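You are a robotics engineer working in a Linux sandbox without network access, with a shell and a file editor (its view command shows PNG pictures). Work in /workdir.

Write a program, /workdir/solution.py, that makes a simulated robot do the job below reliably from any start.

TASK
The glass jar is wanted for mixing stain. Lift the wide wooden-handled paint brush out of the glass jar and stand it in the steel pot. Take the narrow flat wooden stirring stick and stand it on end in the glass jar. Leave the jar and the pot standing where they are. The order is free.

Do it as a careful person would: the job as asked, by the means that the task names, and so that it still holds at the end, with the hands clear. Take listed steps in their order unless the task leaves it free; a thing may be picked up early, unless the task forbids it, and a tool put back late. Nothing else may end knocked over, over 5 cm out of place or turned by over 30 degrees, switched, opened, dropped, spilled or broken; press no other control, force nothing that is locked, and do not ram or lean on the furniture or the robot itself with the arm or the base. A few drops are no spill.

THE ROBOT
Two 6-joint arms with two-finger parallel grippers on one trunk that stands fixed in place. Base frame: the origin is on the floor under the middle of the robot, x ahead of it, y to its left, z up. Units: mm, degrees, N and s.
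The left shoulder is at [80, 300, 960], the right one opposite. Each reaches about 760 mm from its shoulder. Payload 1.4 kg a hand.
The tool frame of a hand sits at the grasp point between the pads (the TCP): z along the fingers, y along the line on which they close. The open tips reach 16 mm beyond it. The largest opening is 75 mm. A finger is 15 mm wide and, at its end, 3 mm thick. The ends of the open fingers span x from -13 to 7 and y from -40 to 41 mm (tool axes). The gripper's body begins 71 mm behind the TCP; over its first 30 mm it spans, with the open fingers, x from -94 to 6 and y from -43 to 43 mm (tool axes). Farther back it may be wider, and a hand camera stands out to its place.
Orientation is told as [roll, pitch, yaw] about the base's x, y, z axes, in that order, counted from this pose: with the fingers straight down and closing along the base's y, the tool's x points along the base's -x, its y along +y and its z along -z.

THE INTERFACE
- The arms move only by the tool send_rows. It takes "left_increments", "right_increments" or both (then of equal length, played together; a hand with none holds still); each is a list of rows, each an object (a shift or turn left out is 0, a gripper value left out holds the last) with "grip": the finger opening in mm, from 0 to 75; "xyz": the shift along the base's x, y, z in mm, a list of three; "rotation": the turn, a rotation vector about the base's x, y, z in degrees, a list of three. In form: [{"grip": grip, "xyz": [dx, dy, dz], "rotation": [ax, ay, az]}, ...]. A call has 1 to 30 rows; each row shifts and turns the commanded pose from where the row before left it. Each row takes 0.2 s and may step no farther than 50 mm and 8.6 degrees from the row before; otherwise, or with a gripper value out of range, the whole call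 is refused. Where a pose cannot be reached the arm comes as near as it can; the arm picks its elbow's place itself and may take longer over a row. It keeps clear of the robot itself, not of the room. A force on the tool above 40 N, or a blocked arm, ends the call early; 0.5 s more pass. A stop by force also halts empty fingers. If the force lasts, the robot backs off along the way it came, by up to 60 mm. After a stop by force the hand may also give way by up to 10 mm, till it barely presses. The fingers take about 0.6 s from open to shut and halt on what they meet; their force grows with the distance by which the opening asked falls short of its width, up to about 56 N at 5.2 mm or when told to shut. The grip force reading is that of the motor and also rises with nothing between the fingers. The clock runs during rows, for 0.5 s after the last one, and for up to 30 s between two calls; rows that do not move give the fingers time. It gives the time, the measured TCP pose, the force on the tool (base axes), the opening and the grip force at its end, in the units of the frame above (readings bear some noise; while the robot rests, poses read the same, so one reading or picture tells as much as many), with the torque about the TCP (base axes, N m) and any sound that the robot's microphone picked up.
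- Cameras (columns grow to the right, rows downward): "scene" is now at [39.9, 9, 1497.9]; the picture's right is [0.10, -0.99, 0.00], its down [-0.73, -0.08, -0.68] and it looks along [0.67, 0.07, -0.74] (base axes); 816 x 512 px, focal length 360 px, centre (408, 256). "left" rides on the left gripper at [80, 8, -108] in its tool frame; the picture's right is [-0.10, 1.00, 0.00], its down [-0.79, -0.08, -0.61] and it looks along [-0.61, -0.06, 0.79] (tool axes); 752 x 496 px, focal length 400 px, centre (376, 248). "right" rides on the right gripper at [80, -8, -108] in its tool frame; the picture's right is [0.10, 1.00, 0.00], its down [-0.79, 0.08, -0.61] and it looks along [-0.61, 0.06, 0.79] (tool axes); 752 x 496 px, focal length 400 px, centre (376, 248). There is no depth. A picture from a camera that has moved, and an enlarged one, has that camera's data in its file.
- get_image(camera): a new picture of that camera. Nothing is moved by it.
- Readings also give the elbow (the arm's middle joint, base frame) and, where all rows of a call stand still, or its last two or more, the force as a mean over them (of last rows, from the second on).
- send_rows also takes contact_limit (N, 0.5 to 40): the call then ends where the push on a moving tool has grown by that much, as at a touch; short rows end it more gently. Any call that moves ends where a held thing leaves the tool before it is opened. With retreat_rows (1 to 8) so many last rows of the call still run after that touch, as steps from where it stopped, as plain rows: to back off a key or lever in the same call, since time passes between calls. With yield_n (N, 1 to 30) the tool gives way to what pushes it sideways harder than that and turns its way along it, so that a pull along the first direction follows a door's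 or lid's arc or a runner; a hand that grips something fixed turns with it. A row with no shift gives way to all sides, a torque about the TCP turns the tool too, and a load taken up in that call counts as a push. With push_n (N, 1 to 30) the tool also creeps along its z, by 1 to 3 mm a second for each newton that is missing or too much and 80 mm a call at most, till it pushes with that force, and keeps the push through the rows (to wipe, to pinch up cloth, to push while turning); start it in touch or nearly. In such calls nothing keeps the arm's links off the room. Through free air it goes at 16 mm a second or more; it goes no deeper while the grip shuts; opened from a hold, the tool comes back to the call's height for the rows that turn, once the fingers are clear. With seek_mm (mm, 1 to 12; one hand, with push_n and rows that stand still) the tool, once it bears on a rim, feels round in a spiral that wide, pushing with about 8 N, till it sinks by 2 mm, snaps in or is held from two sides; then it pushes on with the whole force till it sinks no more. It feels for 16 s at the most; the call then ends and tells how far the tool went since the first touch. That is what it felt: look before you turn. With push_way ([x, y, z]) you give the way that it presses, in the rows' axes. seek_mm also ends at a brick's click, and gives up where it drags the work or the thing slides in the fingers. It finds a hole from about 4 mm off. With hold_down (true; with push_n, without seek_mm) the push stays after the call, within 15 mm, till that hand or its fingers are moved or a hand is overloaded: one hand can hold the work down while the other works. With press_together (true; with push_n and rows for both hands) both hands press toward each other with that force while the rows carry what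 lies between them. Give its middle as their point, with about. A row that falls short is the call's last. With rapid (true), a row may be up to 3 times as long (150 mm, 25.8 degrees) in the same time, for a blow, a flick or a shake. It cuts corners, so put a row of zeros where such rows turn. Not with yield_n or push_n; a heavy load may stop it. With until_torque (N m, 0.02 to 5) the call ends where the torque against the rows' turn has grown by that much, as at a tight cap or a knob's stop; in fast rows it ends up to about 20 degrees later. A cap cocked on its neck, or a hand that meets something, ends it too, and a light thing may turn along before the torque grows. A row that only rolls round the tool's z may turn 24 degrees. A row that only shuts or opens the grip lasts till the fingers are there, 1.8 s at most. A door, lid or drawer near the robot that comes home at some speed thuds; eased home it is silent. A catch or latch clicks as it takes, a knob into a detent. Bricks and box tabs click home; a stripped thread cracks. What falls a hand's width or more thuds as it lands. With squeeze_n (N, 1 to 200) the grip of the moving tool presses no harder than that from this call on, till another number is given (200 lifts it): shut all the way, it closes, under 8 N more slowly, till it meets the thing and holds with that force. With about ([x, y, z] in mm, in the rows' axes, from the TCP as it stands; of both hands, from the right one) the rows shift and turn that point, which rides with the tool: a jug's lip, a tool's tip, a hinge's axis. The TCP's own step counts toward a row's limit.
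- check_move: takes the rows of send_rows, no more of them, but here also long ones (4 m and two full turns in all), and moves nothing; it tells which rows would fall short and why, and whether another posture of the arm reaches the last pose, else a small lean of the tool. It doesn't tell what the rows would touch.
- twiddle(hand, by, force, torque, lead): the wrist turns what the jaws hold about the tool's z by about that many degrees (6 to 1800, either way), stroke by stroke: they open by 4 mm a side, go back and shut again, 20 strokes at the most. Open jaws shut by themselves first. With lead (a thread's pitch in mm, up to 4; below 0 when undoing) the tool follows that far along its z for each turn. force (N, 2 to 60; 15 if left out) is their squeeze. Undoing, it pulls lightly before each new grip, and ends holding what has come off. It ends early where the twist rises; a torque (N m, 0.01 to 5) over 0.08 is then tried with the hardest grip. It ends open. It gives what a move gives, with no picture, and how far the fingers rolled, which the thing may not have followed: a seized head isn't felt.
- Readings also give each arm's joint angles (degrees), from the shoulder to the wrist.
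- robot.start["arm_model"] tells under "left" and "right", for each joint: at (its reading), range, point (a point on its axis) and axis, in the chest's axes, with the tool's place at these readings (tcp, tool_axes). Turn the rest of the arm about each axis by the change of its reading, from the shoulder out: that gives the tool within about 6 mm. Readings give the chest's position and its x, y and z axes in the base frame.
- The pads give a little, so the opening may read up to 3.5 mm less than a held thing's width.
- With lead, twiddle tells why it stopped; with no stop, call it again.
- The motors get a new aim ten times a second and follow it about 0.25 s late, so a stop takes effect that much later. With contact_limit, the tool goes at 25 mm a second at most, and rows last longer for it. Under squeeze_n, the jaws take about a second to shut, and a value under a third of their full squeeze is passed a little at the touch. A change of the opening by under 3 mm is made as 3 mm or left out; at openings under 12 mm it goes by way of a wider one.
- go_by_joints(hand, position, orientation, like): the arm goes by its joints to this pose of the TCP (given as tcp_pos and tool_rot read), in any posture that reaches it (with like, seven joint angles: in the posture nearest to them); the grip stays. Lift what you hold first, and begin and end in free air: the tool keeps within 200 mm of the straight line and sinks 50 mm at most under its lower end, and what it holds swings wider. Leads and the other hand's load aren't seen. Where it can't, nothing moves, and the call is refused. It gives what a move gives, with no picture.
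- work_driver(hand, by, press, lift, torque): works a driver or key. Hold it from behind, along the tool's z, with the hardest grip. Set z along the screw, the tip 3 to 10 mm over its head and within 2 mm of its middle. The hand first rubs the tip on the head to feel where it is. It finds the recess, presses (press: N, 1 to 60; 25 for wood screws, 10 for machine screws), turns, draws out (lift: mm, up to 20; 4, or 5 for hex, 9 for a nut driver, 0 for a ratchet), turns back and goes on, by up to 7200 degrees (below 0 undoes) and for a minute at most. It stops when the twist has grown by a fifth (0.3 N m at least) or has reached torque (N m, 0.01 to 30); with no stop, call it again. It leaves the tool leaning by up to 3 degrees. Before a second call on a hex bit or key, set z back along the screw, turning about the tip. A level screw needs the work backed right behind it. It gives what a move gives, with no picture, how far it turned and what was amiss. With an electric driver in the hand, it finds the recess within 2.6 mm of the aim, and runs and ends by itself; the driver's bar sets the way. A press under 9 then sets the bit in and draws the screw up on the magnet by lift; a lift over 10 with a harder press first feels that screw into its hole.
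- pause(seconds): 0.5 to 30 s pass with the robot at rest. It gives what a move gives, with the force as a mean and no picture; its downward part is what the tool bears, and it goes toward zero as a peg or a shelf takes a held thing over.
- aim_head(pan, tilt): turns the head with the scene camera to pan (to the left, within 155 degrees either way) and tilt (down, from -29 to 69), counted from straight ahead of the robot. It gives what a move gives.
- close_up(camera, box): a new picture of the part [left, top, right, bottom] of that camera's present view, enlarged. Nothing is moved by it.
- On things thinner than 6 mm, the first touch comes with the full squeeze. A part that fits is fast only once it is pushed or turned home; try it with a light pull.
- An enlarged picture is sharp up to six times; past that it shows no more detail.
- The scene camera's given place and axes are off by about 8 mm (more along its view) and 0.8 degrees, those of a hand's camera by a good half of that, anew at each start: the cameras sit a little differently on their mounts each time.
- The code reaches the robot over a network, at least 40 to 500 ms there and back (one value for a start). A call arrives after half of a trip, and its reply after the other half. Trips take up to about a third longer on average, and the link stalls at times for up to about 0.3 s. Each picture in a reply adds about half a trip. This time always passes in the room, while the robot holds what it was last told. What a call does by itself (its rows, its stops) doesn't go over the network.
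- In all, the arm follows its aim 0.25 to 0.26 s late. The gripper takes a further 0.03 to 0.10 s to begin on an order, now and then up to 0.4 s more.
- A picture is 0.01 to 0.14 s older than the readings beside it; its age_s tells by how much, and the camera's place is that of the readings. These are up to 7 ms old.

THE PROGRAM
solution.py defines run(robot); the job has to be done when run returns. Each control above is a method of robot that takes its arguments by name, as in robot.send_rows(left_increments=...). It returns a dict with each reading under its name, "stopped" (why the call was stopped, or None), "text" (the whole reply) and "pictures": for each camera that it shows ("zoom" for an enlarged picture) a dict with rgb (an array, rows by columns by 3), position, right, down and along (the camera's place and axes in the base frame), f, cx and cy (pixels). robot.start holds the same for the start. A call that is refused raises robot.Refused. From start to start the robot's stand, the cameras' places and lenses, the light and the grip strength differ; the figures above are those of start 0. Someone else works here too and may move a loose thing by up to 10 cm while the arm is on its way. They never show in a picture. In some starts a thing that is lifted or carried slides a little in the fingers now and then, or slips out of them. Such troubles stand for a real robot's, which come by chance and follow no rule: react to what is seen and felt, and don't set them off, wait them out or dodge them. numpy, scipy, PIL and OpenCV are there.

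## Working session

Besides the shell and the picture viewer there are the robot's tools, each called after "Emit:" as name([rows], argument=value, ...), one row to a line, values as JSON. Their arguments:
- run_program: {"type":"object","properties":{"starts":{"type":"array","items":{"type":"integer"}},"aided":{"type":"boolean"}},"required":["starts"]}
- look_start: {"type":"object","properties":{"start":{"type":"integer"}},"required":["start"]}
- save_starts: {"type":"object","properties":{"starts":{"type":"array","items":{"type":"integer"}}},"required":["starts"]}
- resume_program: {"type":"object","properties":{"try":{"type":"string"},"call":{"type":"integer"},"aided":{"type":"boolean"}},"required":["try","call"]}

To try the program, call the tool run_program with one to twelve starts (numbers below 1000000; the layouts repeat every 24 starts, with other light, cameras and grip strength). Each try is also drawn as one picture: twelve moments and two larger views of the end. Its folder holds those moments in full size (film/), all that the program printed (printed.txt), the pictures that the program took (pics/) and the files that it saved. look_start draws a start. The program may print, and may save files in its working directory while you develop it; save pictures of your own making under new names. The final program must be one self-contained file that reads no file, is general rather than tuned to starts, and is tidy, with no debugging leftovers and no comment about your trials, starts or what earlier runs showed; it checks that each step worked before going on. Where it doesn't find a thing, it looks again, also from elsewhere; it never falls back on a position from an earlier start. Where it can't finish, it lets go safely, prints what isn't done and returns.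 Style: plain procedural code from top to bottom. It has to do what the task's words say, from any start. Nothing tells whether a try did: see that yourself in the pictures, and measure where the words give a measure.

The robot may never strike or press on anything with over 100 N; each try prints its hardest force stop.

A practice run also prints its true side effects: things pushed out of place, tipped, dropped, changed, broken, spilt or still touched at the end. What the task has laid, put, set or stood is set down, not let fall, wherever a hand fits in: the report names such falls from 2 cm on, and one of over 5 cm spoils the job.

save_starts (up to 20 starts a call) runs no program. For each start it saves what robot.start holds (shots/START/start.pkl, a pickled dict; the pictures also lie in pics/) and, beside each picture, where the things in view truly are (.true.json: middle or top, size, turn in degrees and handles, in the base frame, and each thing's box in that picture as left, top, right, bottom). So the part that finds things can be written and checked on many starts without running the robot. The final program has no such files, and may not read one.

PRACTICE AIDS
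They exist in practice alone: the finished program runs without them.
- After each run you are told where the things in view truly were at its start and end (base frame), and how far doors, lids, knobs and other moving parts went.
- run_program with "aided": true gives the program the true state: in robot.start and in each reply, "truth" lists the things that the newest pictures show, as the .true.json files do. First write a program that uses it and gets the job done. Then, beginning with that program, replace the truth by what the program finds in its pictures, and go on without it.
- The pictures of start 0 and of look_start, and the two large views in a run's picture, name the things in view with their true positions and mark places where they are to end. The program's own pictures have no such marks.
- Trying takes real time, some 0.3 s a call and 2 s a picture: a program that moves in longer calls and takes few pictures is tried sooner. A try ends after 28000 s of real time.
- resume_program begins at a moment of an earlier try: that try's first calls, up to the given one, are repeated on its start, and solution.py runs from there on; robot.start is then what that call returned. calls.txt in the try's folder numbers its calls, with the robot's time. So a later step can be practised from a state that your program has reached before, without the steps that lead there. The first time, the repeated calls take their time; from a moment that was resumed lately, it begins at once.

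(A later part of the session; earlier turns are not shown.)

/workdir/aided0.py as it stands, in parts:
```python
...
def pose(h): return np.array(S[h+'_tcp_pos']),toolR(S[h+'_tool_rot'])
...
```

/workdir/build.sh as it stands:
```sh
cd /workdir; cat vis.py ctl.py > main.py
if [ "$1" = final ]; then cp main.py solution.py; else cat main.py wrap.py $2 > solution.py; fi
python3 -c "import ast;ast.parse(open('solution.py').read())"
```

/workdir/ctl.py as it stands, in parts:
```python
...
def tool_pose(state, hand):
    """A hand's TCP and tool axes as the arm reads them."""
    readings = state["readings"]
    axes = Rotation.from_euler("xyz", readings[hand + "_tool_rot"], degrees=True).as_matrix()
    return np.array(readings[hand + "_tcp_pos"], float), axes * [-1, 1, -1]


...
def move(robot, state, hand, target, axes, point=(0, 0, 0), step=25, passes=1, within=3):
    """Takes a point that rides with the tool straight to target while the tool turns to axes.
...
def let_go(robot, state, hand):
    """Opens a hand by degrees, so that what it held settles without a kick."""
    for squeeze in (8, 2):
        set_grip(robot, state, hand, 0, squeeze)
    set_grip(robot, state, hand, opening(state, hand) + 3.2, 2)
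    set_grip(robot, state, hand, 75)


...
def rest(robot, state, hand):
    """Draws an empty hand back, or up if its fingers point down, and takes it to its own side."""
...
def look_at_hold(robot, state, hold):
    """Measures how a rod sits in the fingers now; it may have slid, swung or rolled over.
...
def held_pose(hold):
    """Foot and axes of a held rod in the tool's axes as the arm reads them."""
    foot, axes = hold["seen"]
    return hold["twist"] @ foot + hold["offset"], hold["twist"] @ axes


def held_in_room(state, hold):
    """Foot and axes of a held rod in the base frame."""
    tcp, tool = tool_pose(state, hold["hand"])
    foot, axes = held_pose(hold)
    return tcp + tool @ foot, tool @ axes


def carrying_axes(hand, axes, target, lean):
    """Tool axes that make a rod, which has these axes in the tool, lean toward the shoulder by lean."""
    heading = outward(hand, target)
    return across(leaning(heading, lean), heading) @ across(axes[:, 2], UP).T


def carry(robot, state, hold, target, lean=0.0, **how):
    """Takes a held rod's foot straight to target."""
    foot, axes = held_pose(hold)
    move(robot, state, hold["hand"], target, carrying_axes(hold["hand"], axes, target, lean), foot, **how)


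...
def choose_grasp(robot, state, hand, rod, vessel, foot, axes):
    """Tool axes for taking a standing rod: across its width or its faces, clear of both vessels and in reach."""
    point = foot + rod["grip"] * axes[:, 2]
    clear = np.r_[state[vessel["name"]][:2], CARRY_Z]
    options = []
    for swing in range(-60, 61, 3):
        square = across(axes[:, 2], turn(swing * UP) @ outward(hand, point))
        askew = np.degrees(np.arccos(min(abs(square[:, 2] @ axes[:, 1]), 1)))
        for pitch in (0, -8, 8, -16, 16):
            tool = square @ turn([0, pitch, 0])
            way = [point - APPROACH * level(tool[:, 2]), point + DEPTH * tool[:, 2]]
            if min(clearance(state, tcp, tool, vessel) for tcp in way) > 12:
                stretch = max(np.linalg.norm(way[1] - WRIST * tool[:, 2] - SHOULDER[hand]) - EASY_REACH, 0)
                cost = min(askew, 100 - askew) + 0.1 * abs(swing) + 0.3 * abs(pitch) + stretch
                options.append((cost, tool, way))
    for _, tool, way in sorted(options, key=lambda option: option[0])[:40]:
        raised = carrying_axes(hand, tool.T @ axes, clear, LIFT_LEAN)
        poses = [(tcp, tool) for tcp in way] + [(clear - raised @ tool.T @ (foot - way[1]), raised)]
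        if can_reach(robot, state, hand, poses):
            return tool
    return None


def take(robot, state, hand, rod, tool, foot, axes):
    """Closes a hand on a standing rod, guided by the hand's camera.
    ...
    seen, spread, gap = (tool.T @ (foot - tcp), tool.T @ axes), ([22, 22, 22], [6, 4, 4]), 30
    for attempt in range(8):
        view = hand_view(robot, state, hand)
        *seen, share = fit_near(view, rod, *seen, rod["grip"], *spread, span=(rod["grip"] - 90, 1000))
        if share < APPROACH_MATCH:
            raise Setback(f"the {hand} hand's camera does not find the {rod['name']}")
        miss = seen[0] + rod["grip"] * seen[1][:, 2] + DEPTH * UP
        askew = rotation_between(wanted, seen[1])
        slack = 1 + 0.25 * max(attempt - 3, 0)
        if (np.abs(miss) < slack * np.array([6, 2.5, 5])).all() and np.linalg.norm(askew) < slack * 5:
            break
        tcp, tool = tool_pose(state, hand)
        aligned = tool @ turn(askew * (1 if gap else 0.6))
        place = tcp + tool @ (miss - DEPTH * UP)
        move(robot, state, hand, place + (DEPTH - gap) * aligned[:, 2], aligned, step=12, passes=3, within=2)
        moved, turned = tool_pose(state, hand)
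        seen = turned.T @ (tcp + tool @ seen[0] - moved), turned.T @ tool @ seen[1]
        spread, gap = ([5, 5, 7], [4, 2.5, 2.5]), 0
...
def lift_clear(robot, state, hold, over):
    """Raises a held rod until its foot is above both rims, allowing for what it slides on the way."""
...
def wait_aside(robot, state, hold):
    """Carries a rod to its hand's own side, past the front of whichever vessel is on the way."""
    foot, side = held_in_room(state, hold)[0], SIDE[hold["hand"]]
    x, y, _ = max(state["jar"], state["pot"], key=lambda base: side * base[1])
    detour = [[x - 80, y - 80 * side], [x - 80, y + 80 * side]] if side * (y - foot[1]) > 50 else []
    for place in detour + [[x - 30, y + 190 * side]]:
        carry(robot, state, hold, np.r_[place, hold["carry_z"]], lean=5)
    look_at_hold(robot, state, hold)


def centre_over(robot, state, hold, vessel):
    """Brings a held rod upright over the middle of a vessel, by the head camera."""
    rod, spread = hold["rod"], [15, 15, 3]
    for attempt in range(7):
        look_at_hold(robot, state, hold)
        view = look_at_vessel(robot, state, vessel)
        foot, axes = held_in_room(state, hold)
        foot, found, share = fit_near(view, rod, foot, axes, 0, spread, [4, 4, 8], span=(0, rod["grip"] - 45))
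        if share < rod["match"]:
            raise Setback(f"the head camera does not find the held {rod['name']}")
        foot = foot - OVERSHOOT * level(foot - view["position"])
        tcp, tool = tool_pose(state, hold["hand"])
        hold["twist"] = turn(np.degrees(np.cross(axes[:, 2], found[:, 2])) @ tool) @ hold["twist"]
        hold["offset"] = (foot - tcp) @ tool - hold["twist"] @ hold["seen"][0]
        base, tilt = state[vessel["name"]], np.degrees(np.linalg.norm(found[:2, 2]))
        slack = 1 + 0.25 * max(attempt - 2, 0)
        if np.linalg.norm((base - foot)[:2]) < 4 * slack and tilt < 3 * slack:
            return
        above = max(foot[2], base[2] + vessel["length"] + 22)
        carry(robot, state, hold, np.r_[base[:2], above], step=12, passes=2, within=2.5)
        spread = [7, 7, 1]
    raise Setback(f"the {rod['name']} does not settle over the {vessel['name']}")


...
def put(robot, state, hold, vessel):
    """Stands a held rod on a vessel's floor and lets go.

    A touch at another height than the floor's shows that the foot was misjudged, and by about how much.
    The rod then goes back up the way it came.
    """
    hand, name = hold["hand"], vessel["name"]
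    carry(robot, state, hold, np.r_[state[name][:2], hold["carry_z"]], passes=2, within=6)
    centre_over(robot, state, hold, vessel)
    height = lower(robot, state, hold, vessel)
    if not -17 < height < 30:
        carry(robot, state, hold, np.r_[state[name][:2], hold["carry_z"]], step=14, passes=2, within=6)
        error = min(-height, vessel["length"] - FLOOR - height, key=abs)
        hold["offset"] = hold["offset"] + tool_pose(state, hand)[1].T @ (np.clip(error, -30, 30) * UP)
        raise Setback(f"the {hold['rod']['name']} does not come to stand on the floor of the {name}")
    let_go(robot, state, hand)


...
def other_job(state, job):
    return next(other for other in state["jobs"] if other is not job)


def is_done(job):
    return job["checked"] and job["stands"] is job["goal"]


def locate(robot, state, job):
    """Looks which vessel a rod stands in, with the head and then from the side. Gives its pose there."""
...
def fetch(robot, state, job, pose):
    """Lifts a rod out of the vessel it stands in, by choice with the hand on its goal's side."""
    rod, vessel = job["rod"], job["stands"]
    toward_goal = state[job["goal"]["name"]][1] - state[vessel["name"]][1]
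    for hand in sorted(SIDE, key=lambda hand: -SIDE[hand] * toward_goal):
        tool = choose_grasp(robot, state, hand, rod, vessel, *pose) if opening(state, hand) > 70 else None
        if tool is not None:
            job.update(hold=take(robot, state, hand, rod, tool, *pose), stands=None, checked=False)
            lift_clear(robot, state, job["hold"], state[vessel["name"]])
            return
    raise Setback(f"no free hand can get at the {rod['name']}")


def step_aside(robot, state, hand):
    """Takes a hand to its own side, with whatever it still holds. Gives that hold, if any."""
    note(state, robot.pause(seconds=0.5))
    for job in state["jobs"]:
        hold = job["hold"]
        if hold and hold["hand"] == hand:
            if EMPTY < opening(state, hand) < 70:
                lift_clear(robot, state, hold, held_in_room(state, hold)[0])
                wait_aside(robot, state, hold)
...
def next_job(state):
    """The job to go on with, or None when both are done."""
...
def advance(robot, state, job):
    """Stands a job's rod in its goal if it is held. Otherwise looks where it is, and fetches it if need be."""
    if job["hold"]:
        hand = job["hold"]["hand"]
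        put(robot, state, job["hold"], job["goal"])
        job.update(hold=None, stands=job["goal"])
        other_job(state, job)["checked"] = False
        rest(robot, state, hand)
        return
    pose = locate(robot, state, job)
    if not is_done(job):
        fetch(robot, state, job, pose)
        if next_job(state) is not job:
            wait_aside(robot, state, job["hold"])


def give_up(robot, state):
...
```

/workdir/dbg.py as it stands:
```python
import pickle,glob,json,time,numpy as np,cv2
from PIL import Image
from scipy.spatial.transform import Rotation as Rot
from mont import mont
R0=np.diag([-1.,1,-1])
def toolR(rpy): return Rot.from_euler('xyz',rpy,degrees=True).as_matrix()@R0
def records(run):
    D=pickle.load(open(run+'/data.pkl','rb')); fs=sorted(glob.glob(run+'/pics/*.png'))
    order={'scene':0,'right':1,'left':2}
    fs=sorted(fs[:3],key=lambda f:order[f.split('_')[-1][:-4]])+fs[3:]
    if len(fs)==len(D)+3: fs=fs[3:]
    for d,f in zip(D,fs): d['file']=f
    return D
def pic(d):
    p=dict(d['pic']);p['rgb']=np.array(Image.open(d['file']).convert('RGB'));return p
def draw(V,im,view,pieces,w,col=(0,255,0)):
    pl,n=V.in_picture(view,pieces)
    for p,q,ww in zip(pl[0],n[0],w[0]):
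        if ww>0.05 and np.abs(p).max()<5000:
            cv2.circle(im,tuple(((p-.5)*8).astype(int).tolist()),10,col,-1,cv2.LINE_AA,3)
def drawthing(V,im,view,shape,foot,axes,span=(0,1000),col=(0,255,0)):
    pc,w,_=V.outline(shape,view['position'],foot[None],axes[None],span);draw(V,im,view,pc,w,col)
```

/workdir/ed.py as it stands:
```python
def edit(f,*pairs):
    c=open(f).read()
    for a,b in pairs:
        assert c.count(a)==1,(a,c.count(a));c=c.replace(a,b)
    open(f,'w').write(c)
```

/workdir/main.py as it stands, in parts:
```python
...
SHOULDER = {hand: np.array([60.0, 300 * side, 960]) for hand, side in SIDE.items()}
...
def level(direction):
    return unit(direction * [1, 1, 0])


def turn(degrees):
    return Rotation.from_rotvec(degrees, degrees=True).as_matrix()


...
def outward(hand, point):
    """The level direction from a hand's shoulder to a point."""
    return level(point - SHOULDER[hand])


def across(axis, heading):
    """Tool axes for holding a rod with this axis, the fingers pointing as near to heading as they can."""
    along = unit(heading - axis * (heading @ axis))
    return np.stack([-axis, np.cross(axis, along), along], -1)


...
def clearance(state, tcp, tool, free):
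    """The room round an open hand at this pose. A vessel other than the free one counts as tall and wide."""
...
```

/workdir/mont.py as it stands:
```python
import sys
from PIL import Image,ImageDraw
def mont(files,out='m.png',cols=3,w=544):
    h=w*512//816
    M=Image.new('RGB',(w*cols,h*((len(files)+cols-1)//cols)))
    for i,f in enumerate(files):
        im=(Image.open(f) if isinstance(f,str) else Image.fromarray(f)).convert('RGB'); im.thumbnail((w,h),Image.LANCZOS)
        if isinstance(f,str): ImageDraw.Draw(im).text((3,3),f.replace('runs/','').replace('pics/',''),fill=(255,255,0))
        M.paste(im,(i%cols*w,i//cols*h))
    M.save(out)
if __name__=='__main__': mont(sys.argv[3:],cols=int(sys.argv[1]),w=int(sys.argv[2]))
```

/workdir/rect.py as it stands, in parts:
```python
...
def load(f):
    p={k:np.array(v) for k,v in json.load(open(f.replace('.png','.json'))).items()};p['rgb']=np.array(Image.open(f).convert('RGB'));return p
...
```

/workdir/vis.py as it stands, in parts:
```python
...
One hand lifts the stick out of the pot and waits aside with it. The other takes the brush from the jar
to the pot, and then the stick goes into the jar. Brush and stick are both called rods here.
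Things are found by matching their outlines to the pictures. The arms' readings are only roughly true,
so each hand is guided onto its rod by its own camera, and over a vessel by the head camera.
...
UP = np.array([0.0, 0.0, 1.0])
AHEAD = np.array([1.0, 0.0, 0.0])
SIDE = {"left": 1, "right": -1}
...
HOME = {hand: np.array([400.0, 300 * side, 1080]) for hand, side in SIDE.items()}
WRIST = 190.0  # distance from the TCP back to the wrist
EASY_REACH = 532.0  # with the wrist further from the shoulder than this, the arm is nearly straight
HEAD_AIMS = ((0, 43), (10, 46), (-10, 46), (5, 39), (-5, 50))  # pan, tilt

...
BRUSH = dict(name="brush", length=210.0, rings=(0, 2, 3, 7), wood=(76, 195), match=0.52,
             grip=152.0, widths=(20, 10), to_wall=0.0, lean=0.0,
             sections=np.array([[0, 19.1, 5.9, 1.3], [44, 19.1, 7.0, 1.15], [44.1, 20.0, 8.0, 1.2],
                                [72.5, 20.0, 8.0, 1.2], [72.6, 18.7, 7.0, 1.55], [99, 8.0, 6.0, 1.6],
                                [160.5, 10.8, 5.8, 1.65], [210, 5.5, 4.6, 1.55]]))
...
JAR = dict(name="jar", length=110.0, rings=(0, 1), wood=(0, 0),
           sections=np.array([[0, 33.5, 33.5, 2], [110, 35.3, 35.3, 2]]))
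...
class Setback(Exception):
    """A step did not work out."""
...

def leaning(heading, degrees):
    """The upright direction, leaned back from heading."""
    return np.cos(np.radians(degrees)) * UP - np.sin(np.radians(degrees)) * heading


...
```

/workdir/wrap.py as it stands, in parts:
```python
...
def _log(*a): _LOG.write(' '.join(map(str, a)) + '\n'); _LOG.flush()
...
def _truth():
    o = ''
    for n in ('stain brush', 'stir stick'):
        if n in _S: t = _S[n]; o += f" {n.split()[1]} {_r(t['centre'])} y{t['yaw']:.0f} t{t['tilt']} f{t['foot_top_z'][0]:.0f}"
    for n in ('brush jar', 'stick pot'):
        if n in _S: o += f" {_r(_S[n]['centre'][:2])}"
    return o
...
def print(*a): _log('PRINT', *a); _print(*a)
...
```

Emit:
resume_program(try="031_start41", call=104, aided=true)

```text
start 41: the program ran to its end; ended at 139 s after 14 calls; force stops 0; side effects: stir stick is still touched; picture: runs/032_start41/film.png
truly, at the start (base frame, mm): stain brush middle [550.0, 80.0, 959.0], turned -90.0 degrees; stick pot middle [550.0, -80.0, 915.0], turned -90.0 degrees; stir stick middle [525.0, -80.0, 975.0], turned -90.0 degrees; brush jar middle [550.0, 80.0, 905.0], turned -90.0 degrees; toe kick block middle [685.0, 240.0, 869.0], turned -90.0 degrees; drawer liner panel middle [710.0, -340.0, 856.0], turned -90.0 degrees; staple gun middle [730.0, -200.0, 894.0], turned -82.0 degrees; staple gun lever middle [729.0, -200.0, 967.0], turned to -0.0 degrees (shut 0.0, open 19.0); wall cleat middle [675.0, 530.0, 869.0], turned -88.0 degrees; screw middle [683.0, 530.0, 900.0], slid to 0.0 (shut 0.0, open 16.0); felted display panel middle [710.0, -40.0, 859.0], turned -92.0 degrees; shelf pin rail middle [810.0,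 230.0, 859.0], turned -87.0 degrees
truly, at the end (base frame, mm): stain brush middle [570.0, 83.0, 953.0], turned -88.0 degrees; stick pot middle [550.0, -80.0, 915.0], turned -90.0 degrees; stir stick middle [513.0, 270.0, 1141.0], turned -93.0 degrees; brush jar middle [549.0, 82.0, 905.0], turned -86.0 degrees; nail middle [695.0, 190.0, 898.0], slid to 0.0 (shut 0.0, open 14.0); toe kick block middle [685.0, 240.0, 869.0], turned -90.0 degrees; felted display panel middle [710.0, -40.0, 859.0], turned -92.0 degrees; nail middle [695.0, 290.0, 898.0], slid to 0.0 (shut 0.0, open 14.0); shelf pin rail middle [810.0, 230.0, 859.0], turned -87.0 degrees; staple gun lever middle [729.0, -200.0, 967.0], turned to -0.0 degrees (shut 0.0, open 19.0); staple gun middle [730.0, -200.0, 894.0], turned -82.0 degrees; marked shelf middle [865.0, -30.0, 859.0], turned -89.0 degrees; hand brush middle [925.0, 250.0, 889.0], turned -86.0 degrees
truly, parts that move: staple gun lever turns from 0 (shut) to 19 (open) degrees: -0 at the start, -0 to -0 on the way, -0 at the end; screw slides from 0 (shut) to 16 (open) mm: 0 at the start, 0 to 0 on the way, 0 at the end; nail slides from 0 (shut) to 14 (open) mm: 0 at the start, 0 to 0 on the way, 0 at the end
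[607.  70. 973.] [ -4. -64.  -1.] [ 43.  68.   0.  19.  39. 132.  24.] [('stain br', [571.0, 80.0, 953.0], 22), ('brush ja', [550.0, 80.0, 905.0], 0)]
[597.  73. 989.] [ -1. -65.  -3.] [ 44.  61.   0.  31.  33. 133.  24.] [('stain br', [571.0, 80.0, 953.0], 22), ('brush ja', [550.0, 80.0, 905.0], 0)]
[ 593.   75. 1015.] [  8. -68. -13.] [ 44.  56.   0.  38.  27. 134.  26.] [('stain br', [571.0, 80.0, 953.0], 22), ('brush ja', [550.0, 80.0, 905.0], 0)]
[ 583.   74. 1000.] [  3. -67.  -9.] [ 45.  54.   0.  42.  27. 135.  26.] [('stain br', [570.0, 83.0, 953.0], 22), ('brush ja', [549.0, 82.0, 905.0], 0)]
[563.  77. 986.] [ -3. -65.  -2.] [ 46.  52.   0.  47.  28. 135.  27.] [('stain br', [570.0, 83.0, 953.0], 22), ('brush ja', [549.0, 82.0, 905.0], 0)]
[552.  79. 996.] [ -2. -65.  -3.] [ 47.  50.   0.  50.  28. 136.  28.] [('stain br', [570.0, 83.0, 953.0], 22), ('brush ja', [549.0, 82.0, 905.0], 0)]
[540.  80. 997.] [ -2. -65.  -2.] [ 48.  47.   0.  53.  28. 137.  28.] [('stain br', [570.0, 83.0, 953.0], 22), ('brush ja', [549.0, 82.0, 905.0], 0)]
```

```bash
cd /workdir && python3 - <<'E'
import glob,re,pickle,numpy as np
for d in sorted(glob.glob('runs/0*_start*')):
    try: L=open(d+'/log.txt').read().split('\n')
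    except: continue
    for i,l in enumerate(L):
        if ('left the tool' in l and l.startswith('#')) or l.startswith('DROPPED brush'):
            nxt=[x for x in L[i+1:] if x.startswith('#') and 'take' in x]
            g=lambda x:(re.search(r'brush (\[.*?f\d+)',x) or [0,''])[1]
            print(d[5:],'F' if l[0]=='D' else 'N',g(l),'->',g(nxt[0]) if nxt else None)
E
grep -l "left the tool" runs/02[56]_*/printed.txt
python3 - <<'E'
import glob,re,pickle,numpy as np
R={}
for d in sorted(glob.glob('runs/02[0-9]_start*')+glob.glob('runs/03[01]_start*')):
    try: D=pickle.load(open(d+'/data.pkl','rb'))
    except: continue
    n=0
    for a,b in zip(D,D[1:]):
        if a['where'].endswith('take>hand_view'):
            n+=1
            if not b['where'].endswith('take>hand_view'):
                h=a['cam'];S=a['state']
                from dbg import toolR
                w=np.linalg.norm(np.array(S[h+'_tcp_pos'])-190*toolR(S[h+'_tool_rot'])[:,2]-[60,300 if h=='left' else -300,960])
                R.setdefault((int(d.split('start')[1])%4,h),[]).append((round(S[h+'_joint angles'][3]),round(w),n));n=0
for k in sorted(R): print(k,sorted(R[k]))
E
```

```text
016_start28 N [634, 77, 959] y-75 t1 f854 -> [636, 78, 959] y-75 t0 f854
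017_start49 N [535, 68, 959] y-55 t4 f854 -> [535, 68, 959] y-55 t4 f854
017_start51 N [617, 93, 954] y-57 t21 f852 -> [617, 93, 954] y-57 t21 f852
018_start1 N [543, 71, 959] y-67 t0 f854 -> [543, 71, 959] y-67 t0 f854
023_start41 F [538, 64, 957] y-52 t13 f853 -> [538, 64, 957] y-52 t13 f853
023_start41 F [538, 73, 959] y-48 t0 f854 -> [537, 73, 959] y-48 t0 f854
023_start46 F [590, 121, 959] y-60 t0 f854 -> [590, 121, 959] y-60 t0 f854
023_start46 F [580, 120, 957] y-67 t13 f853 -> [580, 120, 957] y-67 t13 f853
023_start51 F [589, 64, 959] y-54 t8 f853 -> [589, 64, 959] y-54 t8 f853
023_start51 F [580, 67, 958] y-56 t10 f853 -> [580, 67, 958] y-56 t10 f853
023_start51 N [577, 69, 958] y-63 t12 f853 -> [577, 69, 958] y-63 t12 f853
023_start52 F [635, 65, 956] y-50 t16 f853 -> [635, 65, 956] y-50 t16 f853
023_start52 F [630, 68, 957] y-57 t13 f853 -> [630, 68, 957] y-57 t13 f853
023_start53 F [529, 70, 957] y-66 t13 f853 -> [529, 70, 957] y-66 t13 f853
023_start53 N [526, 78, 957] y-83 t13 f853 -> [526, 78, 957] y-83 t13 f853
023_start53 N [543, -81, 959] y-68 t0 f854 -> None
023_start54 F [580, 124, 955] y-71 t19 f852 -> [580, 124, 955] y-71 t19 f852
023_start54 F [582, 116, 959] y-52 t8 f853 -> [582, 116, 959] y-52 t8 f853
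031_start41 N [547, 83, 960] y-76 t3 f854 -> [571, 80, 953] y-92 t22 f852
(0, 'left') [(62, 548, 3), (66, 541, 3), (68, 537, 3), (73, 527, 3), (73, 529, 3), (73, 530, 3), (73, 530, 3), (73, 531, 3), (74, 524, 5), (74, 529, 3), (74, 529, 3), (75, 523, 3), (76, 520, 4), (76, 521, 3), (77, 524, 3), (83, 499, 3), (85, 502, 3), (88, 496, 3), (90, 488, 3), (91, 487, 3), (92, 482, 3), (93, 479, 3), (107, 418, 3), (108, 414, 3), (108, 417, 3), (108, 419, 3), (110, 411, 3), (111, 410, 3), (111, 411, 3), (112, 407, 3), (112, 408, 3), (113, 407, 3), (114, 405, 3)]
(0, 'right') [(53, 555, 3), (53, 556, 3), (54, 554, 3), (55, 559, 3), (56, 550, 3), (56, 550, 3), (60, 549, 3), (61, 541, 3), (61, 545, 3), (62, 543, 3), (64, 539, 5), (65, 550, 3), (66, 529, 3), (66, 530, 3), (66, 531, 3), (68, 526, 3), (71, 519, 4), (72, 521, 3), (75, 508, 5), (76, 523, 3), (82, 504, 3), (83, 506, 3), (84, 499, 3)]
(1, 'left') [(83, 512, 3), (93, 474, 3), (93, 476, 3), (94, 472, 3), (94, 472, 3), (94, 472, 3), (94, 473, 3), (94, 474, 3), (94, 474, 3), (94, 475, 3), (96, 465, 3), (96, 466, 3), (96, 466, 3), (96, 466, 3), (96, 466, 3), (96, 467, 3), (96, 467, 3), (96, 467, 3), (96, 468, 3), (96, 468, 3), (108, 428, 3), (114, 404, 3), (114, 405, 3), (114, 407, 3), (116, 399, 3), (129, 335, 4), (130, 333, 4), (131, 330, 3), (131, 332, 4), (131, 332, 4), (132, 328, 3), (132, 329, 4), (132, 330, 3), (132, 330, 3), (132, 330, 3), (132, 330, 4), (134, 325, 3), (134, 325, 3), (134, 325, 3), (134, 326, 4), (134, 328, 3), (134, 330, 3), (134, 330, 3), (136, 320, 3), (137, 318, 3), (139, 307, 3), (141, 302, 3)]
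(1, 'right') [(24, 548, 8), (72, 544, 3), (76, 510, 3), (78, 509, 3), (80, 502, 4), (80, 504, 3), (80, 504, 3), (83, 497, 3), (83, 497, 3), (84, 495, 3), (84, 497, 3), (85, 492, 3), (86, 490, 3), (86, 495, 3), (87, 491, 3), (88, 488, 3), (88, 488, 4), (88, 489, 3), (88, 489, 4), (89, 485, 3), (89, 486, 3), (90, 480, 4), (94, 456, 3), (94, 461, 3), (95, 456, 3), (98, 443, 4), (99, 440, 3), (100, 455, 3), (104, 438, 3), (106, 438, 3), (110, 424, 3)]
(2, 'left') [(93, 474, 3), (93, 474, 3), (93, 475, 3), (94, 471, 3), (94, 471, 3), (94, 474, 3), (97, 464, 3), (98, 461, 3), (98, 463, 3), (98, 463, 3), (99, 458, 3), (103, 449, 3), (103, 449, 3), (106, 425, 3), (109, 419, 4), (109, 427, 3), (109, 428, 3), (110, 420, 3), (111, 418, 3), (113, 407, 3), (120, 370, 3), (120, 372, 3), (121, 369, 3), (121, 370, 3), (122, 368, 3), (122, 369, 3), (122, 371, 3), (123, 363, 3), (125, 363, 3), (126, 366, 4), (130, 345, 3)]
(2, 'right') [(37, 553, 3), (49, 545, 3), (49, 555, 3), (52, 555, 3), (54, 551, 3), (58, 542, 3), (59, 541, 3), (60, 544, 3), (60, 544, 3), (60, 546, 3), (60, 559, 3), (61, 542, 3), (61, 543, 3), (61, 544, 3), (62, 540, 3), (62, 541, 3), (62, 542, 3), (67, 523, 3), (68, 521, 3), (69, 509, 3), (69, 524, 3), (75, 527, 5), (77, 505, 3), (77, 517, 3), (83, 487, 3), (84, 497, 3), (85, 483, 3), (85, 498, 3), (87, 494, 3), (88, 491, 3), (89, 490, 3)]
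(3, 'left') [(83, 503, 3), (86, 494, 3), (86, 495, 3), (86, 495, 3), (86, 496, 3), (86, 496, 3), (86, 498, 3), (87, 492, 3), (87, 494, 3), (94, 470, 3), (100, 450, 3), (101, 448, 3), (102, 440, 3), (102, 445, 3), (117, 378, 3), (122, 365, 3), (122, 365, 3), (122, 366, 3), (122, 366, 3), (122, 367, 3), (122, 367, 3), (123, 363, 3), (123, 364, 3), (123, 367, 3), (124, 362, 3)]
(3, 'right') [(63, 538, 3), (68, 534, 3), (69, 529, 5), (71, 521, 5), (71, 527, 3), (72, 520, 3), (72, 522, 3), (73, 521, 3), (73, 521, 3), (96, 463, 3), (100, 454, 3), (101, 450, 5)]
```

```bash
cd /workdir && cat kin.py; python3 - <<'E'
import pickle,numpy as np
S=pickle.load(open('shots/0/start.pkl','rb'));m=S['arm_model']['right']
print(m)
E
```

```text
import numpy as np,pickle
from scipy.spatial.transform import Rotation as Rot
from scipy.optimize import least_squares
st=pickle.load(open('shots/0/start.pkl','rb'))
def fk(side,q):
    m=st['arm_model'][side]
    R=np.eye(3);t=np.zeros(3)
    for i in range(7):
        a=np.array(m['axis'][i]);p=np.array(m['point'][i])
        Ri=Rot.from_rotvec(a*np.radians(q[i]-m['at'][i])).as_matrix()
        t=t+R@(p-Ri@p);R=R@Ri
    return R@m['tcp']+t+[0,0,960],R@np.array(m['tool_axes']).T
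def handR(az,pitch):
    a,p=np.radians([az,pitch])
    z=np.array([np.cos(p)*np.cos(a),np.cos(p)*np.sin(a),-np.sin(p)]);y=np.array([-np.sin(a),np.cos(a),0])
    return np.c_[np.cross(y,z),y,z]
def ik(side,P,R,q0=None):
    m=st['arm_model'][side];rg=np.array(m['range']);idx=[0,1,3,4,5,6]
    lo=rg[idx,0].copy();lo[2]=14
    def f(x):
        q=np.zeros(7);q[idx]=x;p,r=fk(side,q)
        return np.r_[p-P,Rot.from_matrix(r@R.T).as_rotvec()*300]
    s=least_squares(f,[10,20,80,0,90,0] if q0 is None else q0,bounds=(lo,rg[idx,1]))
    return s.x,np.linalg.norm(s.fun)
if __name__=='__main__':
    print(fk('left',[6.1, -9.6, 0.0, 132.0, -1.1, 70.0, -12.4])[0])
    for P in [(650,-80,1160),(650,80,1160),(700,-100,1160),(750,-80,1160),(550,-80,1160),(550,80,1160)]:
        for pitch in (-20,-10,0,10,20,30):
            az=np.degrees(np.arctan2(P[1]-300,P[0]-60))
            o=[]
            for a in (az,0):
                q,e=ik('left',np.array(P),handR(a,pitch));o+=[q.round().astype(int),round(e)]
            print(P,pitch,*o)
{'at': [0.45, 26.73, 0.0, 93.33, 59.64, 89.65, -0.25], 'range': [[-148.0, 173.0], [-88.0, 118.0], [0.0, 0.0], [2.0, 175.0], [-88.0, 88.0], [2.0, 178.0], [-118.0, 118.0]], 'point': [[60.0, -300.0, -40.9], [80.0, -299.8, 0.0], [80.0, -299.8, 0.0], [198.7, -298.9, 235.8], [440.8, -297.0, 165.0], [480.7, -296.7, 91.2], [441.4, -296.8, 55.7]], 'axis': [[0.0, 0.0, 1.0], [-0.0078, 1.0, 0.0], [0.0, 0.0, 0.0], [-0.0078, 1.0, 0.0], [-0.0078, 1.0, 0.0], [-1.0, -0.0078, -0.0052], [0.0051, 0.0061, -1.0]], 'slides': [False, False, False, False, False, False, False], 'tcp': [398.1, -296.5, -75.5], 'tool_axes': [[-0.9999, -0.0122, -0.0052], [-0.0123, 0.9999, 0.0061], [0.0051, 0.0061, -1.0]]}
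```

```bash
cd /workdir && cat > t12.py <<'E'
import glob,pickle,numpy as np
from dbg import toolR
import main as V
def span(hand,tcp,tool):
    k=tcp+tool@[-43,0,-167.]
    return np.linalg.norm(k-74*V.across(-tool[:,0],V.outward(hand,k))[:,2]-V.SHOULDER[hand])
if __name__=='__main__':
    R=[]
    for d in sorted(glob.glob('runs/02[0-9]_start*')+glob.glob('runs/03[01]_start*')):
        try: D=pickle.load(open(d+'/data.pkl','rb'))
        except: continue
        for a in D:
            if a['where'].endswith('take>hand_view'):
                h=a['cam'];S=a['state'];tcp=np.array(S[h+'_tcp_pos']);T=toolR(S[h+'_tool_rot'])
                R.append((S[h+'_joint angles'][3],span(h,tcp,T),np.linalg.norm(tcp-190*T[:,2]-V.SHOULDER[h])))
    R=np.array(R)
    for lo in range(15,95,8):
        B=R[(R[:,0]>=lo)&(R[:,0]<lo+8)]
        if len(B): print(lo,len(B),'new',B[:,1].min().round(),B[:,1].max().round(),'old',B[:,2].min().round(),B[:,2].max().round())
    # planner on leaning brushes
    for name,jar,pot in (('L0',(650,80),(650,-80)),('L1',(550,80),(550,-80)),('L2',(600,130),(600,-30)),('L3',(600,80),(600,-80))):
        state=dict(jar=np.r_[jar,850.],pot=np.r_[pot,850.]);o=[]
        for az in (None,-60,-30,0,30,60,90,120):
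            t=np.radians(22 if az is not None else 0);h=V.turn((az or 0)*V.UP)@V.AHEAD
            axis=np.cos(t)*V.UP+np.sin(t)*h;w=np.cross(h,V.UP);axes=np.stack([w,np.cross(axis,w),axis],-1)
            foot=state['jar']+4*V.UP-(19*h if az is not None else 0);point=foot+152*axis;best=[]
            for swing in range(-60,61,3):
                sq=V.across(axis,V.turn(swing*V.UP)@V.outward('right',point));ask=np.degrees(np.arccos(min(abs(sq[:,2]@axes[:,1]),1)))
                for pitch in (0,-8,8,-16,16):
                    tool=sq@V.turn([0,pitch,0]);way=[point-75*V.level(tool[:,2]),point+7*tool[:,2]]
                    if min(V.clearance(state,p,tool,V.JAR) for p in way)>12:
                        st=max(np.linalg.norm(way[1]-190*tool[:,2]-V.SHOULDER['right'])-532,0)
                        best.append((min(ask,100-ask)+.1*abs(swing)+.3*abs(pitch)+st,span('right',way[1],tool),swing,pitch,round(ask)))
            b=min(best);m=min(best,key=lambda b:b[1]);o.append(f"{az}: {b[1]:.0f}{b[2:]} min {m[1]:.0f}")
        print(name,' | '.join(o))
E
python3 t12.py
```

```text
15 2 new 519.0 519.0 old 549.0 549.0
23 2 new 516.0 517.0 old 548.0 548.0
31 2 new 513.0 522.0 old 541.0 553.0
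39 1 new 507.0 507.0 old 533.0 533.0
47 8 new 501.0 507.0 old 545.0 559.0
55 23 new 485.0 501.0 old 511.0 559.0
63 28 new 472.0 487.0 old 509.0 550.0
71 68 new 451.0 472.0 old 483.0 544.0
79 63 new 424.0 452.0 old 459.0 516.0
87 125 new 409.0 433.0 old 456.0 496.0
L0 None: 486(-18, 0, 15) min 467 | -60: 509(-39, -8, 53) min 509 | -30: 515(-24, -8, 38) min 515 | 0: 531(-12, -8, 21) min 531 | 30: 540(-3, -8, 0) min 540 | 60: 535(12, -8, 15) min 530 | 90: 508(-15, -8, 71) min 502 | 120: 481(-6, 0, 90) min 471
L1 None: 441(-39, 0, 1) min 387 | -60: 465(-54, 0, 42) min 438 | -30: 484(-45, 0, 21) min 434 | 0: 502(-36, 0, 0) min 451 | 30: 485(-6, 0, 1) min 461 | 60: 480(9, 0, 13) min 454 | 90: 482(-39, 0, 89) min 428 | 120: 410(-12, 0, 89) min 395
L2 None: 482(-24, 0, 15) min 456 | -60: 505(-45, -8, 53) min 505 | -30: 502(-27, -8, 41) min 502 | 0: 521(-18, -8, 20) min 521 | 30: 529(-6, -8, 2) min 529 | 60: 524(6, -8, 15) min 523 | 90: 503(-15, -8, 66) min 497 | 120: 479(-12, 0, 90) min 465
L3 None: 474(-36, 0, 1) min 426 | -60: 473(-42, -8, 52) min 473 | -30: 496(-30, 0, 34) min 472 | 0: 499(-21, -8, 13) min 489 | 30: 501(-6, -8, 1) min 500 | 60: 494(9, -8, 16) min 491 | 90: 487(-30, -8, 83) min 464 | 120: 444(-9, 0, 89) min 432
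```

```bash
cd /workdir && python3 - <<'E'
from ed import edit
edit('vis.py',
('''WRIST = 190.0  # distance from the TCP back to the wrist
EASY_REACH = 532.0  # with the wrist further from the shoulder than this, the arm is nearly straight
''','''KNUCKLE = np.array([-43.0, 0, -167])  # the joint that swings the hand sideways, in tool axes
WRIST = 74.0  # distance from that joint back to the wrist
EASY_REACH = 483.0  # with the wrist further from the shoulder than this, the arm is nearly straight and swings
'''),
('''def leaning(heading, degrees):''','''def arm_span(hand, tcp, tool):
    """The distance from shoulder to wrist with the tool at this pose."""
    knuckle = tcp + tool @ KNUCKLE
    return np.linalg.norm(knuckle - WRIST * across(-tool[:, 0], outward(hand, knuckle))[:, 2] - SHOULDER[hand])


def leaning(heading, degrees):'''))
edit('ctl.py',
('''max(np.linalg.norm(way[1] - WRIST * tool[:, 2] - SHOULDER[hand]) - EASY_REACH, 0)''','''max(arm_span(hand, way[1], tool) - EASY_REACH, 0)'''),
('''        slack = 1 + 0.25 * max(attempt - 3, 0)
''','''        slack = np.interp(attempt, [2, 5], [1, 2.2])
'''),
('''        slack = 1 + 0.25 * max(attempt - 2, 0)
''','''        slack = np.interp(attempt, [2, 6], [1, 2])
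'''))
E
sh build.sh dev; sed -i "s/st=max(np.linalg.norm(way\[1\]-190\*tool\[:,2\]-V.SHOULDER\['right'\])-532,0)/st=max(span('right',way[1],tool)-483,0)/" t12.py; python3 t12.py | tail -4; cat hook_drop.py
```

```text
L0 None: 486(-24, -8, 9) min 467 | -60: 509(-39, -8, 53) min 509 | -30: 515(-24, -8, 38) min 515 | 0: 534(-15, -8, 17) min 531 | 30: 540(-3, -8, 0) min 540 | 60: 535(12, -8, 15) min 530 | 90: 510(-18, -8, 74) min 502 | 120: 481(-6, 0, 90) min 471
L1 None: 441(-39, 0, 1) min 387 | -60: 481(-60, 0, 36) min 438 | -30: 480(-48, -8, 18) min 434 | 0: 484(-36, -8, 0) min 451 | 30: 485(-6, 0, 1) min 461 | 60: 480(9, 0, 13) min 454 | 90: 482(-39, 0, 89) min 428 | 120: 410(-12, 0, 89) min 395
L2 None: 484(-30, -8, 9) min 456 | -60: 505(-45, -8, 53) min 505 | -30: 502(-27, -8, 41) min 502 | 0: 521(-18, -8, 20) min 521 | 30: 529(-6, -8, 2) min 529 | 60: 524(6, -8, 15) min 523 | 90: 503(-15, -8, 66) min 497 | 120: 479(-12, 0, 90) min 465
L3 None: 474(-36, 0, 1) min 426 | -60: 473(-42, -8, 52) min 473 | -30: 482(-30, -8, 34) min 472 | 0: 492(-15, -8, 20) min 489 | 30: 500(-3, -8, 2) min 500 | 60: 494(9, -8, 16) min 491 | 90: 483(-27, -8, 80) min 464 | 120: 444(-9, 0, 89) min 432

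ATTEMPTS = 14
_DROPS = {'brush': 7, 'stick': 0}; _R = np.random.default_rng(int(time.time()))
_lift_clear = lift_clear
def lift_clear(robot, state, hold, over):
    n = hold['rod']['name']
    if _DROPS[n] > 0 and held_in_room(state, hold)[0][2] < 880:
        _DROPS[n] -= 1
        look_at_hold(robot, state, hold)
        h = _R.uniform(55, 90)
        carry(robot, state, hold, np.r_[over[:2] + _R.normal(size=2) * 4, BENCH_Z + h], LIFT_LEAN * h / 160, step=14)
        set_grip(robot, state, hold['hand'], 40)
        note(state, robot.pause(seconds=1))
        _log('DROPPED', _truth())
        set_grip(robot, state, hold['hand'], 75)
        raise Setback('forced drop')
    _lift_clear(robot, state, hold, over)
```

```bash
cd /workdir && cp vis.py vis_v5a.py && cp ctl.py ctl_v5a.py && python3 - <<'E'
from ed import edit
edit('vis.py',
('''EASY_REACH = 483.0  # with the wrist further from the shoulder than this, the arm is nearly straight and swings
''','''EASY_REACH, FULL_REACH = 483.0, 500.0  # from shoulder to wrist; a straighter arm swings when it moves
'''),
('''to the pot, and then the stick goes into the jar. Brush and stick are both called rods here.
''','''to the pot, and then the stick goes into the jar. If the brush leans out of that hand's reach, the stick
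is put back and the hands swap their parts. Brush and stick are both called rods here.
'''))
edit('ctl.py',
('''    """Takes a held rod's foot straight to target."""
    foot, axes = held_pose(hold)
    move(robot, state, hold["hand"], target, carrying_axes(hold["hand"], axes, target, lean), foot, **how)
''','''    """Takes a held rod's foot straight to target. The rod leans further than told only to stay in reach."""
    hand, (foot, axes) = hold["hand"], held_pose(hold)
    for more in range(16):
        tool = carrying_axes(hand, axes, target, lean + more)
        if arm_span(hand, target - tool @ foot, tool) < FULL_REACH:
            break
    move(robot, state, hand, target, tool, foot, **how)


def carry_round(robot, state, hold, place, **how):
    """Carries a rod clear of the rims to a place, round the front of a vessel that stands between."""
    start = held_in_room(state, hold)[0][1]
    side = np.sign(place[1] - start)
    for x, y, _ in sorted((state["jar"], state["pot"]), key=lambda base: side * base[1]):
        if min(side * (y - start), side * (place[1] - y)) > 50:
            for beside in (-80, 80):
                carry(robot, state, hold, np.array([x - 80, y + beside * side, hold["carry_z"]]), lean=5)
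    carry(robot, state, hold, np.r_[place[:2], hold["carry_z"]], **how)
'''),
('''            if min(clearance(state, tcp, tool, vessel) for tcp in way) > 12:
                stretch = max(arm_span(hand, way[1], tool) - EASY_REACH, 0)
                cost = min(askew, 100 - askew) + 0.1 * abs(swing) + 0.3 * abs(pitch) + stretch
''','''            span = arm_span(hand, way[1], tool)
            if span < FULL_REACH and min(clearance(state, tcp, tool, vessel) for tcp in way) > 12:
                cost = min(askew, 100 - askew) + 0.1 * abs(swing) + abs(pitch) + max(span - EASY_REACH, 0)
'''),
('''    """Carries a rod to its hand's own side, past the front of whichever vessel is on the way."""
    foot, side = held_in_room(state, hold)[0], SIDE[hold["hand"]]
    x, y, _ = max(state["jar"], state["pot"], key=lambda base: side * base[1])
    detour = [[x - 80, y - 80 * side], [x - 80, y + 80 * side]] if side * (y - foot[1]) > 50 else []
    for place in detour + [[x - 30, y + 190 * side]]:
        carry(robot, state, hold, np.r_[place, hold["carry_z"]], lean=5)
''','''    """Carries a rod to its hand's own side of both vessels."""
    side = SIDE[hold["hand"]]
    x, y, _ = max(state["jar"], state["pot"], key=lambda base: side * base[1])
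    carry_round(robot, state, hold, [x - 30, y + 190 * side], lean=5)
'''),
('''    """Brings a held rod upright over the middle of a vessel, by the head camera."""
''','''    """Brings a held rod's foot over the middle of a vessel, with its place and tilt taken from the head camera."""
'''),
('''        tcp, tool = tool_pose(state, hold["hand"])
        hold["twist"] = turn(np.degrees(np.cross(axes[:, 2], found[:, 2])) @ tool) @ hold["twist"]
        hold["offset"] = (foot - tcp) @ tool - hold["twist"] @ hold["seen"][0]
        base, tilt = state[vessel["name"]], np.degrees(np.linalg.norm(found[:2, 2]))
        slack = np.interp(attempt, [2, 6], [1, 2])
        if np.linalg.norm((base - foot)[:2]) < 4 * slack and tilt < 3 * slack:
''','''        tilt = np.degrees(np.cross(axes[:, 2], found[:, 2]))
        tcp, tool = tool_pose(state, hold["hand"])
        hold["twist"] = turn(tool.T @ tilt) @ hold["twist"]
        hold["offset"] = tool.T @ (foot - tcp) - hold["twist"] @ hold["seen"][0]
        base, slack = state[vessel["name"]], np.interp(attempt, [2, 6], [1, 2])
        if np.linalg.norm((base - foot)[:2]) < 4 * slack and np.linalg.norm(tilt) < 2.5 * slack:
'''),
('''    hand, name = hold["hand"], vessel["name"]
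    carry(robot, state, hold, np.r_[state[name][:2], hold["carry_z"]], passes=2, within=6)
''','''    hand, name = hold["hand"], vessel["name"]
    carry_round(robot, state, hold, state[name], passes=2, within=6)
'''),
('''    """Lifts a rod out of the vessel it stands in, by choice with the hand on its goal's side."""
''','''    """Lifts a rod out of its vessel, by choice with the hand on its goal's side. Tells whether a hand got at it."""
'''),
('''            lift_clear(robot, state, job["hold"], state[vessel["name"]])
            return
    raise Setback(f"no free hand can get at the {rod['name']}")
''','''            lift_clear(robot, state, job["hold"], state[vessel["name"]])
            return True
    return False


def stand(robot, state, job, vessel):
    """Stands a job's held rod in a vessel and takes the hand away."""
    hand = job["hold"]["hand"]
    put(robot, state, job["hold"], vessel)
    job.update(hold=None, stands=vessel)
    other_job(state, job)["checked"] = False
    rest(robot, state, hand)
'''),
('''    if job["hold"]:
        hand = job["hold"]["hand"]
        put(robot, state, job["hold"], job["goal"])
        job.update(hold=None, stands=job["goal"])
        other_job(state, job)["checked"] = False
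        rest(robot, state, hand)
        return
    pose = locate(robot, state, job)
    if not is_done(job):
        fetch(robot, state, job, pose)
        if next_job(state) is not job:
            wait_aside(robot, state, job["hold"])
''','''    if job["hold"]:
        stand(robot, state, job, job["goal"])
        return
    pose, other = locate(robot, state, job), other_job(state, job)
    if is_done(job):
        return
    while not fetch(robot, state, job, pose):
        if not other["hold"]:
            raise Setback(f"neither hand can get at the {job['rod']['name']}")
        stand(robot, state, other, job["goal"])
        pose = locate(robot, state, job)
    if next_job(state) is not job:
        wait_aside(robot, state, job["hold"])
'''))
E
cat > hook_away.py <<'E'

# before the job, the left hand leans the brush away from the right shoulder
_R = np.random.default_rng(); _AWAY = [1]
_find_vessels = find_vessels
def find_vessels(robot, state):
    _find_vessels(robot, state)
    if _AWAY:
        _AWAY.pop()
        job = state['jobs'][1]; pose = locate(robot, state, job)
        tool = choose_grasp(robot, state, 'left', BRUSH, JAR, *pose)
        hold = take(robot, state, 'left', BRUSH, tool, *pose); look_at_hold(robot, state, hold)
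        az = _R.uniform(-5, 55); h = turn(az * UP) @ AHEAD
        foot, axes = held_pose(hold)
        heading = turn(np.clip(az, -20, 20) * UP) @ AHEAD
        T = across(leaning(h, -15), heading) @ across(axes[:, 2], UP).T
        move(robot, state, 'left', state['jar'] + 12 * UP - 11 * h, T, foot, step=8, passes=2)
        let_go(robot, state, 'left'); rest(robot, state, 'left'); job['checked'] = False
        _log('AWAY', round(az), _truth())
E
sh build.sh dev hook_away.py
```

```text
(no output)
```

Emit:
run_program(starts=[0,2,4,6], aided=true)

```text
start 0: the program ran to its end; ended at 278 s after 197 calls; force stops 0; side effects: none; picture: runs/033_start0/film.png
truly, at the start (base frame, mm): stain brush middle [650.0, 80.0, 959.0], turned -90.0 degrees; stick pot middle [650.0, -80.0, 915.0], turned -90.0 degrees; stir stick middle [625.0, -80.0, 975.0], turned -90.0 degrees; brush jar middle [650.0, 80.0, 905.0], turned -90.0 degrees; toe kick block middle [785.0, 240.0, 869.0], turned -90.0 degrees; drawer liner panel middle [810.0, -340.0, 856.0], turned -90.0 degrees; staple gun middle [830.0, -200.0, 894.0], turned -82.0 degrees; wall cleat middle [775.0, 530.0, 869.0], turned -88.0 degrees; staple gun lever middle [829.0, -200.0, 967.0], turned to -0.0 degrees (shut 0.0, open 19.0)
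truly, at the end (base frame, mm): stain brush middle [660.0, -82.0, 959.0], turned -112.0 degrees; stick pot middle [650.0, -80.0, 915.0], turned -90.0 degrees; stir stick middle [623.0, 64.0, 967.0], turned -61.0 degrees; brush jar middle [650.0, 80.0, 905.0], turned -90.0 degrees; toe kick block middle [785.0, 240.0, 869.0], turned -90.0 degrees
truly, parts that move: staple gun lever turns from 0 (shut) to 19 (open) degrees: -0 at the start, -0 to -0 on the way, -0 at the end; nail slides from 0 (shut) to 14 (open) mm: 0 at the start, 0 to 0 on the way, 0 at the end; spray adhesive button slides from 0 (shut) to 3 (open) mm: -0 at the start, -0 to -0 on the way, -0 at the end
Done: the brush stands in the pot and the stick in the jar.

start 2: the program ran to its end; ended at 368 s after 212 calls; force stops 0; side effects: none; picture: runs/033_start2/film.png
truly, at the start (base frame, mm): stain brush middle [600.0, 130.0, 959.0], turned -90.0 degrees; stick pot middle [600.0, -30.0, 915.0], turned -90.0 degrees; stir stick middle [575.0, -30.0, 975.0], turned -90.0 degrees; brush jar middle [600.0, 130.0, 905.0], turned -90.0 degrees; toe kick block middle [735.0, 290.0, 869.0], turned -90.0 degrees; drawer liner panel middle [760.0, -290.0, 856.0], turned -90.0 degrees; staple gun middle [780.0, -150.0, 894.0], turned -82.0 degrees; staple gun lever middle [779.0, -150.0, 967.0], turned to -0.0 degrees (shut 0.0, open 19.0); wall cleat middle [725.0, 580.0, 869.0], turned -88.0 degrees
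truly, at the end (base frame, mm): stain brush middle [591.0, -32.0, 959.0], turned -119.0 degrees; stick pot middle [597.0, -31.0, 915.0], turned -88.0 degrees; stir stick middle [622.0, 110.0, 967.0], turned -131.0 degrees; brush jar middle [598.0, 129.0, 905.0], turned -89.0 degrees; nail middle [745.0, 240.0, 898.0], slid to 0.0 (shut 0.0, open 14.0); toe kick block middle [735.0, 290.0, 869.0], turned -90.0 degrees
truly, parts that move: staple gun lever turns from 0 (shut) to 19 (open) degrees: -0 at the start, -0 to -0 on the way, -0 at the end; nail slides from 0 (shut) to 14 (open) mm: 0 at the start, 0 to 0 on the way, 0 at the end; screw slides from 0 (shut) to 16 (open) mm: 0 at the start, 0 to 0 on the way, 0 at the end; spray adhesive button slides from 0 (shut) to 3 (open) mm: -0 at the start, -0 to -0 on the way, -0 at the end
Done: the brush stands in the pot and the stick in the jar.

start 4: the program ran to its end; ended at 283 s after 204 calls; force stops 0; side effects: none; picture: runs/033_start4/film.png
truly, at the start (base frame, mm): stain brush middle [650.0, 80.0, 959.0], turned -90.0 degrees; stick pot middle [650.0, -80.0, 915.0], turned -90.0 degrees; stir stick middle [625.0, -80.0, 975.0], turned -90.0 degrees; brush jar middle [650.0, 80.0, 905.0], turned -90.0 degrees; toe kick block middle [785.0, 240.0, 869.0], turned -90.0 degrees; drawer liner panel middle [810.0, -340.0, 856.0], turned -90.0 degrees; staple gun middle [830.0, -200.0, 894.0], turned -82.0 degrees; wall cleat middle [775.0, 530.0, 869.0], turned -88.0 degrees
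truly, at the end (base frame, mm): stain brush middle [662.0, -81.0, 959.0], turned -35.0 degrees; stick pot middle [653.0, -81.0, 915.0], turned -87.0 degrees; stir stick middle [624.0, 68.0, 968.0], turned -68.0 degrees; brush jar middle [652.0, 79.0, 905.0], turned -87.0 degrees; toe kick block middle [785.0, 240.0, 869.0], turned -90.0 degrees
truly, parts that move: staple gun lever turns from 0 (shut) to 19 (open) degrees: -0 at the start, -0 to -0 on the way, -0 at the end; nail slides from 0 (shut) to 14 (open) mm: 0 at the start, 0 to 0 on the way, 0 at the end; spray adhesive button slides from 0 (shut) to 3 (open) mm: -0 at the start, -0 to -0 on the way, -0 at the end
Done: the brush stands in the pot and the stick in the jar.

start 6: the program ran to its end; ended at 307 s after 204 calls; force stops 0; side effects: none; picture: runs/033_start6/film.png
truly, at the start (base frame, mm): stain brush middle [600.0, 130.0, 959.0], turned -90.0 degrees; stick pot middle [600.0, -30.0, 915.0], turned -90.0 degrees; stir stick middle [575.0, -30.0, 975.0], turned -90.0 degrees; brush jar middle [600.0, 130.0, 905.0], turned -90.0 degrees; toe kick block middle [735.0, 290.0, 869.0], turned -90.0 degrees; drawer liner panel middle [760.0, -290.0, 856.0], turned -90.0 degrees; staple gun middle [780.0, -150.0, 894.0], turned -82.0 degrees; staple gun lever middle [779.0, -150.0, 967.0], turned to -0.0 degrees (shut 0.0, open 19.0); wall cleat middle [725.0, 580.0, 869.0], turned -88.0 degrees
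truly, at the end (base frame, mm): stain brush middle [602.0, -28.0, 959.0], turned -120.0 degrees; stick pot middle [598.0, -29.0, 915.0], turned -89.0 degrees; stir stick middle [582.0, 117.0, 979.0], turned -141.0 degrees; brush jar middle [600.0, 130.0, 905.0], turned -91.0 degrees; nail middle [745.0, 240.0, 898.0], slid to 0.0 (shut 0.0, open 14.0); toe kick block middle [735.0, 290.0, 869.0], turned -90.0 degrees; staple gun lever middle [779.0, -150.0, 967.0], turned to -0.0 degrees (shut 0.0, open 19.0); drawer liner panel middle [760.0, -290.0, 856.0], turned -90.0 degrees; staple gun middle [780.0, -150.0, 894.0], turned -82.0 degrees
truly, parts that move: staple gun lever turns from 0 (shut) to 19 (open) degrees: -0 at the start, -0 to -0 on the way, -0 at the end; nail slides from 0 (shut) to 14 (open) mm: 0 at the start, 0 to 0 on the way, 0 at the end; screw slides from 0 (shut) to 16 (open) mm: 0 at the start, 0 to 0 on the way, 0 at the end
Done: the brush stands in the pot and the stick in the jar.
```

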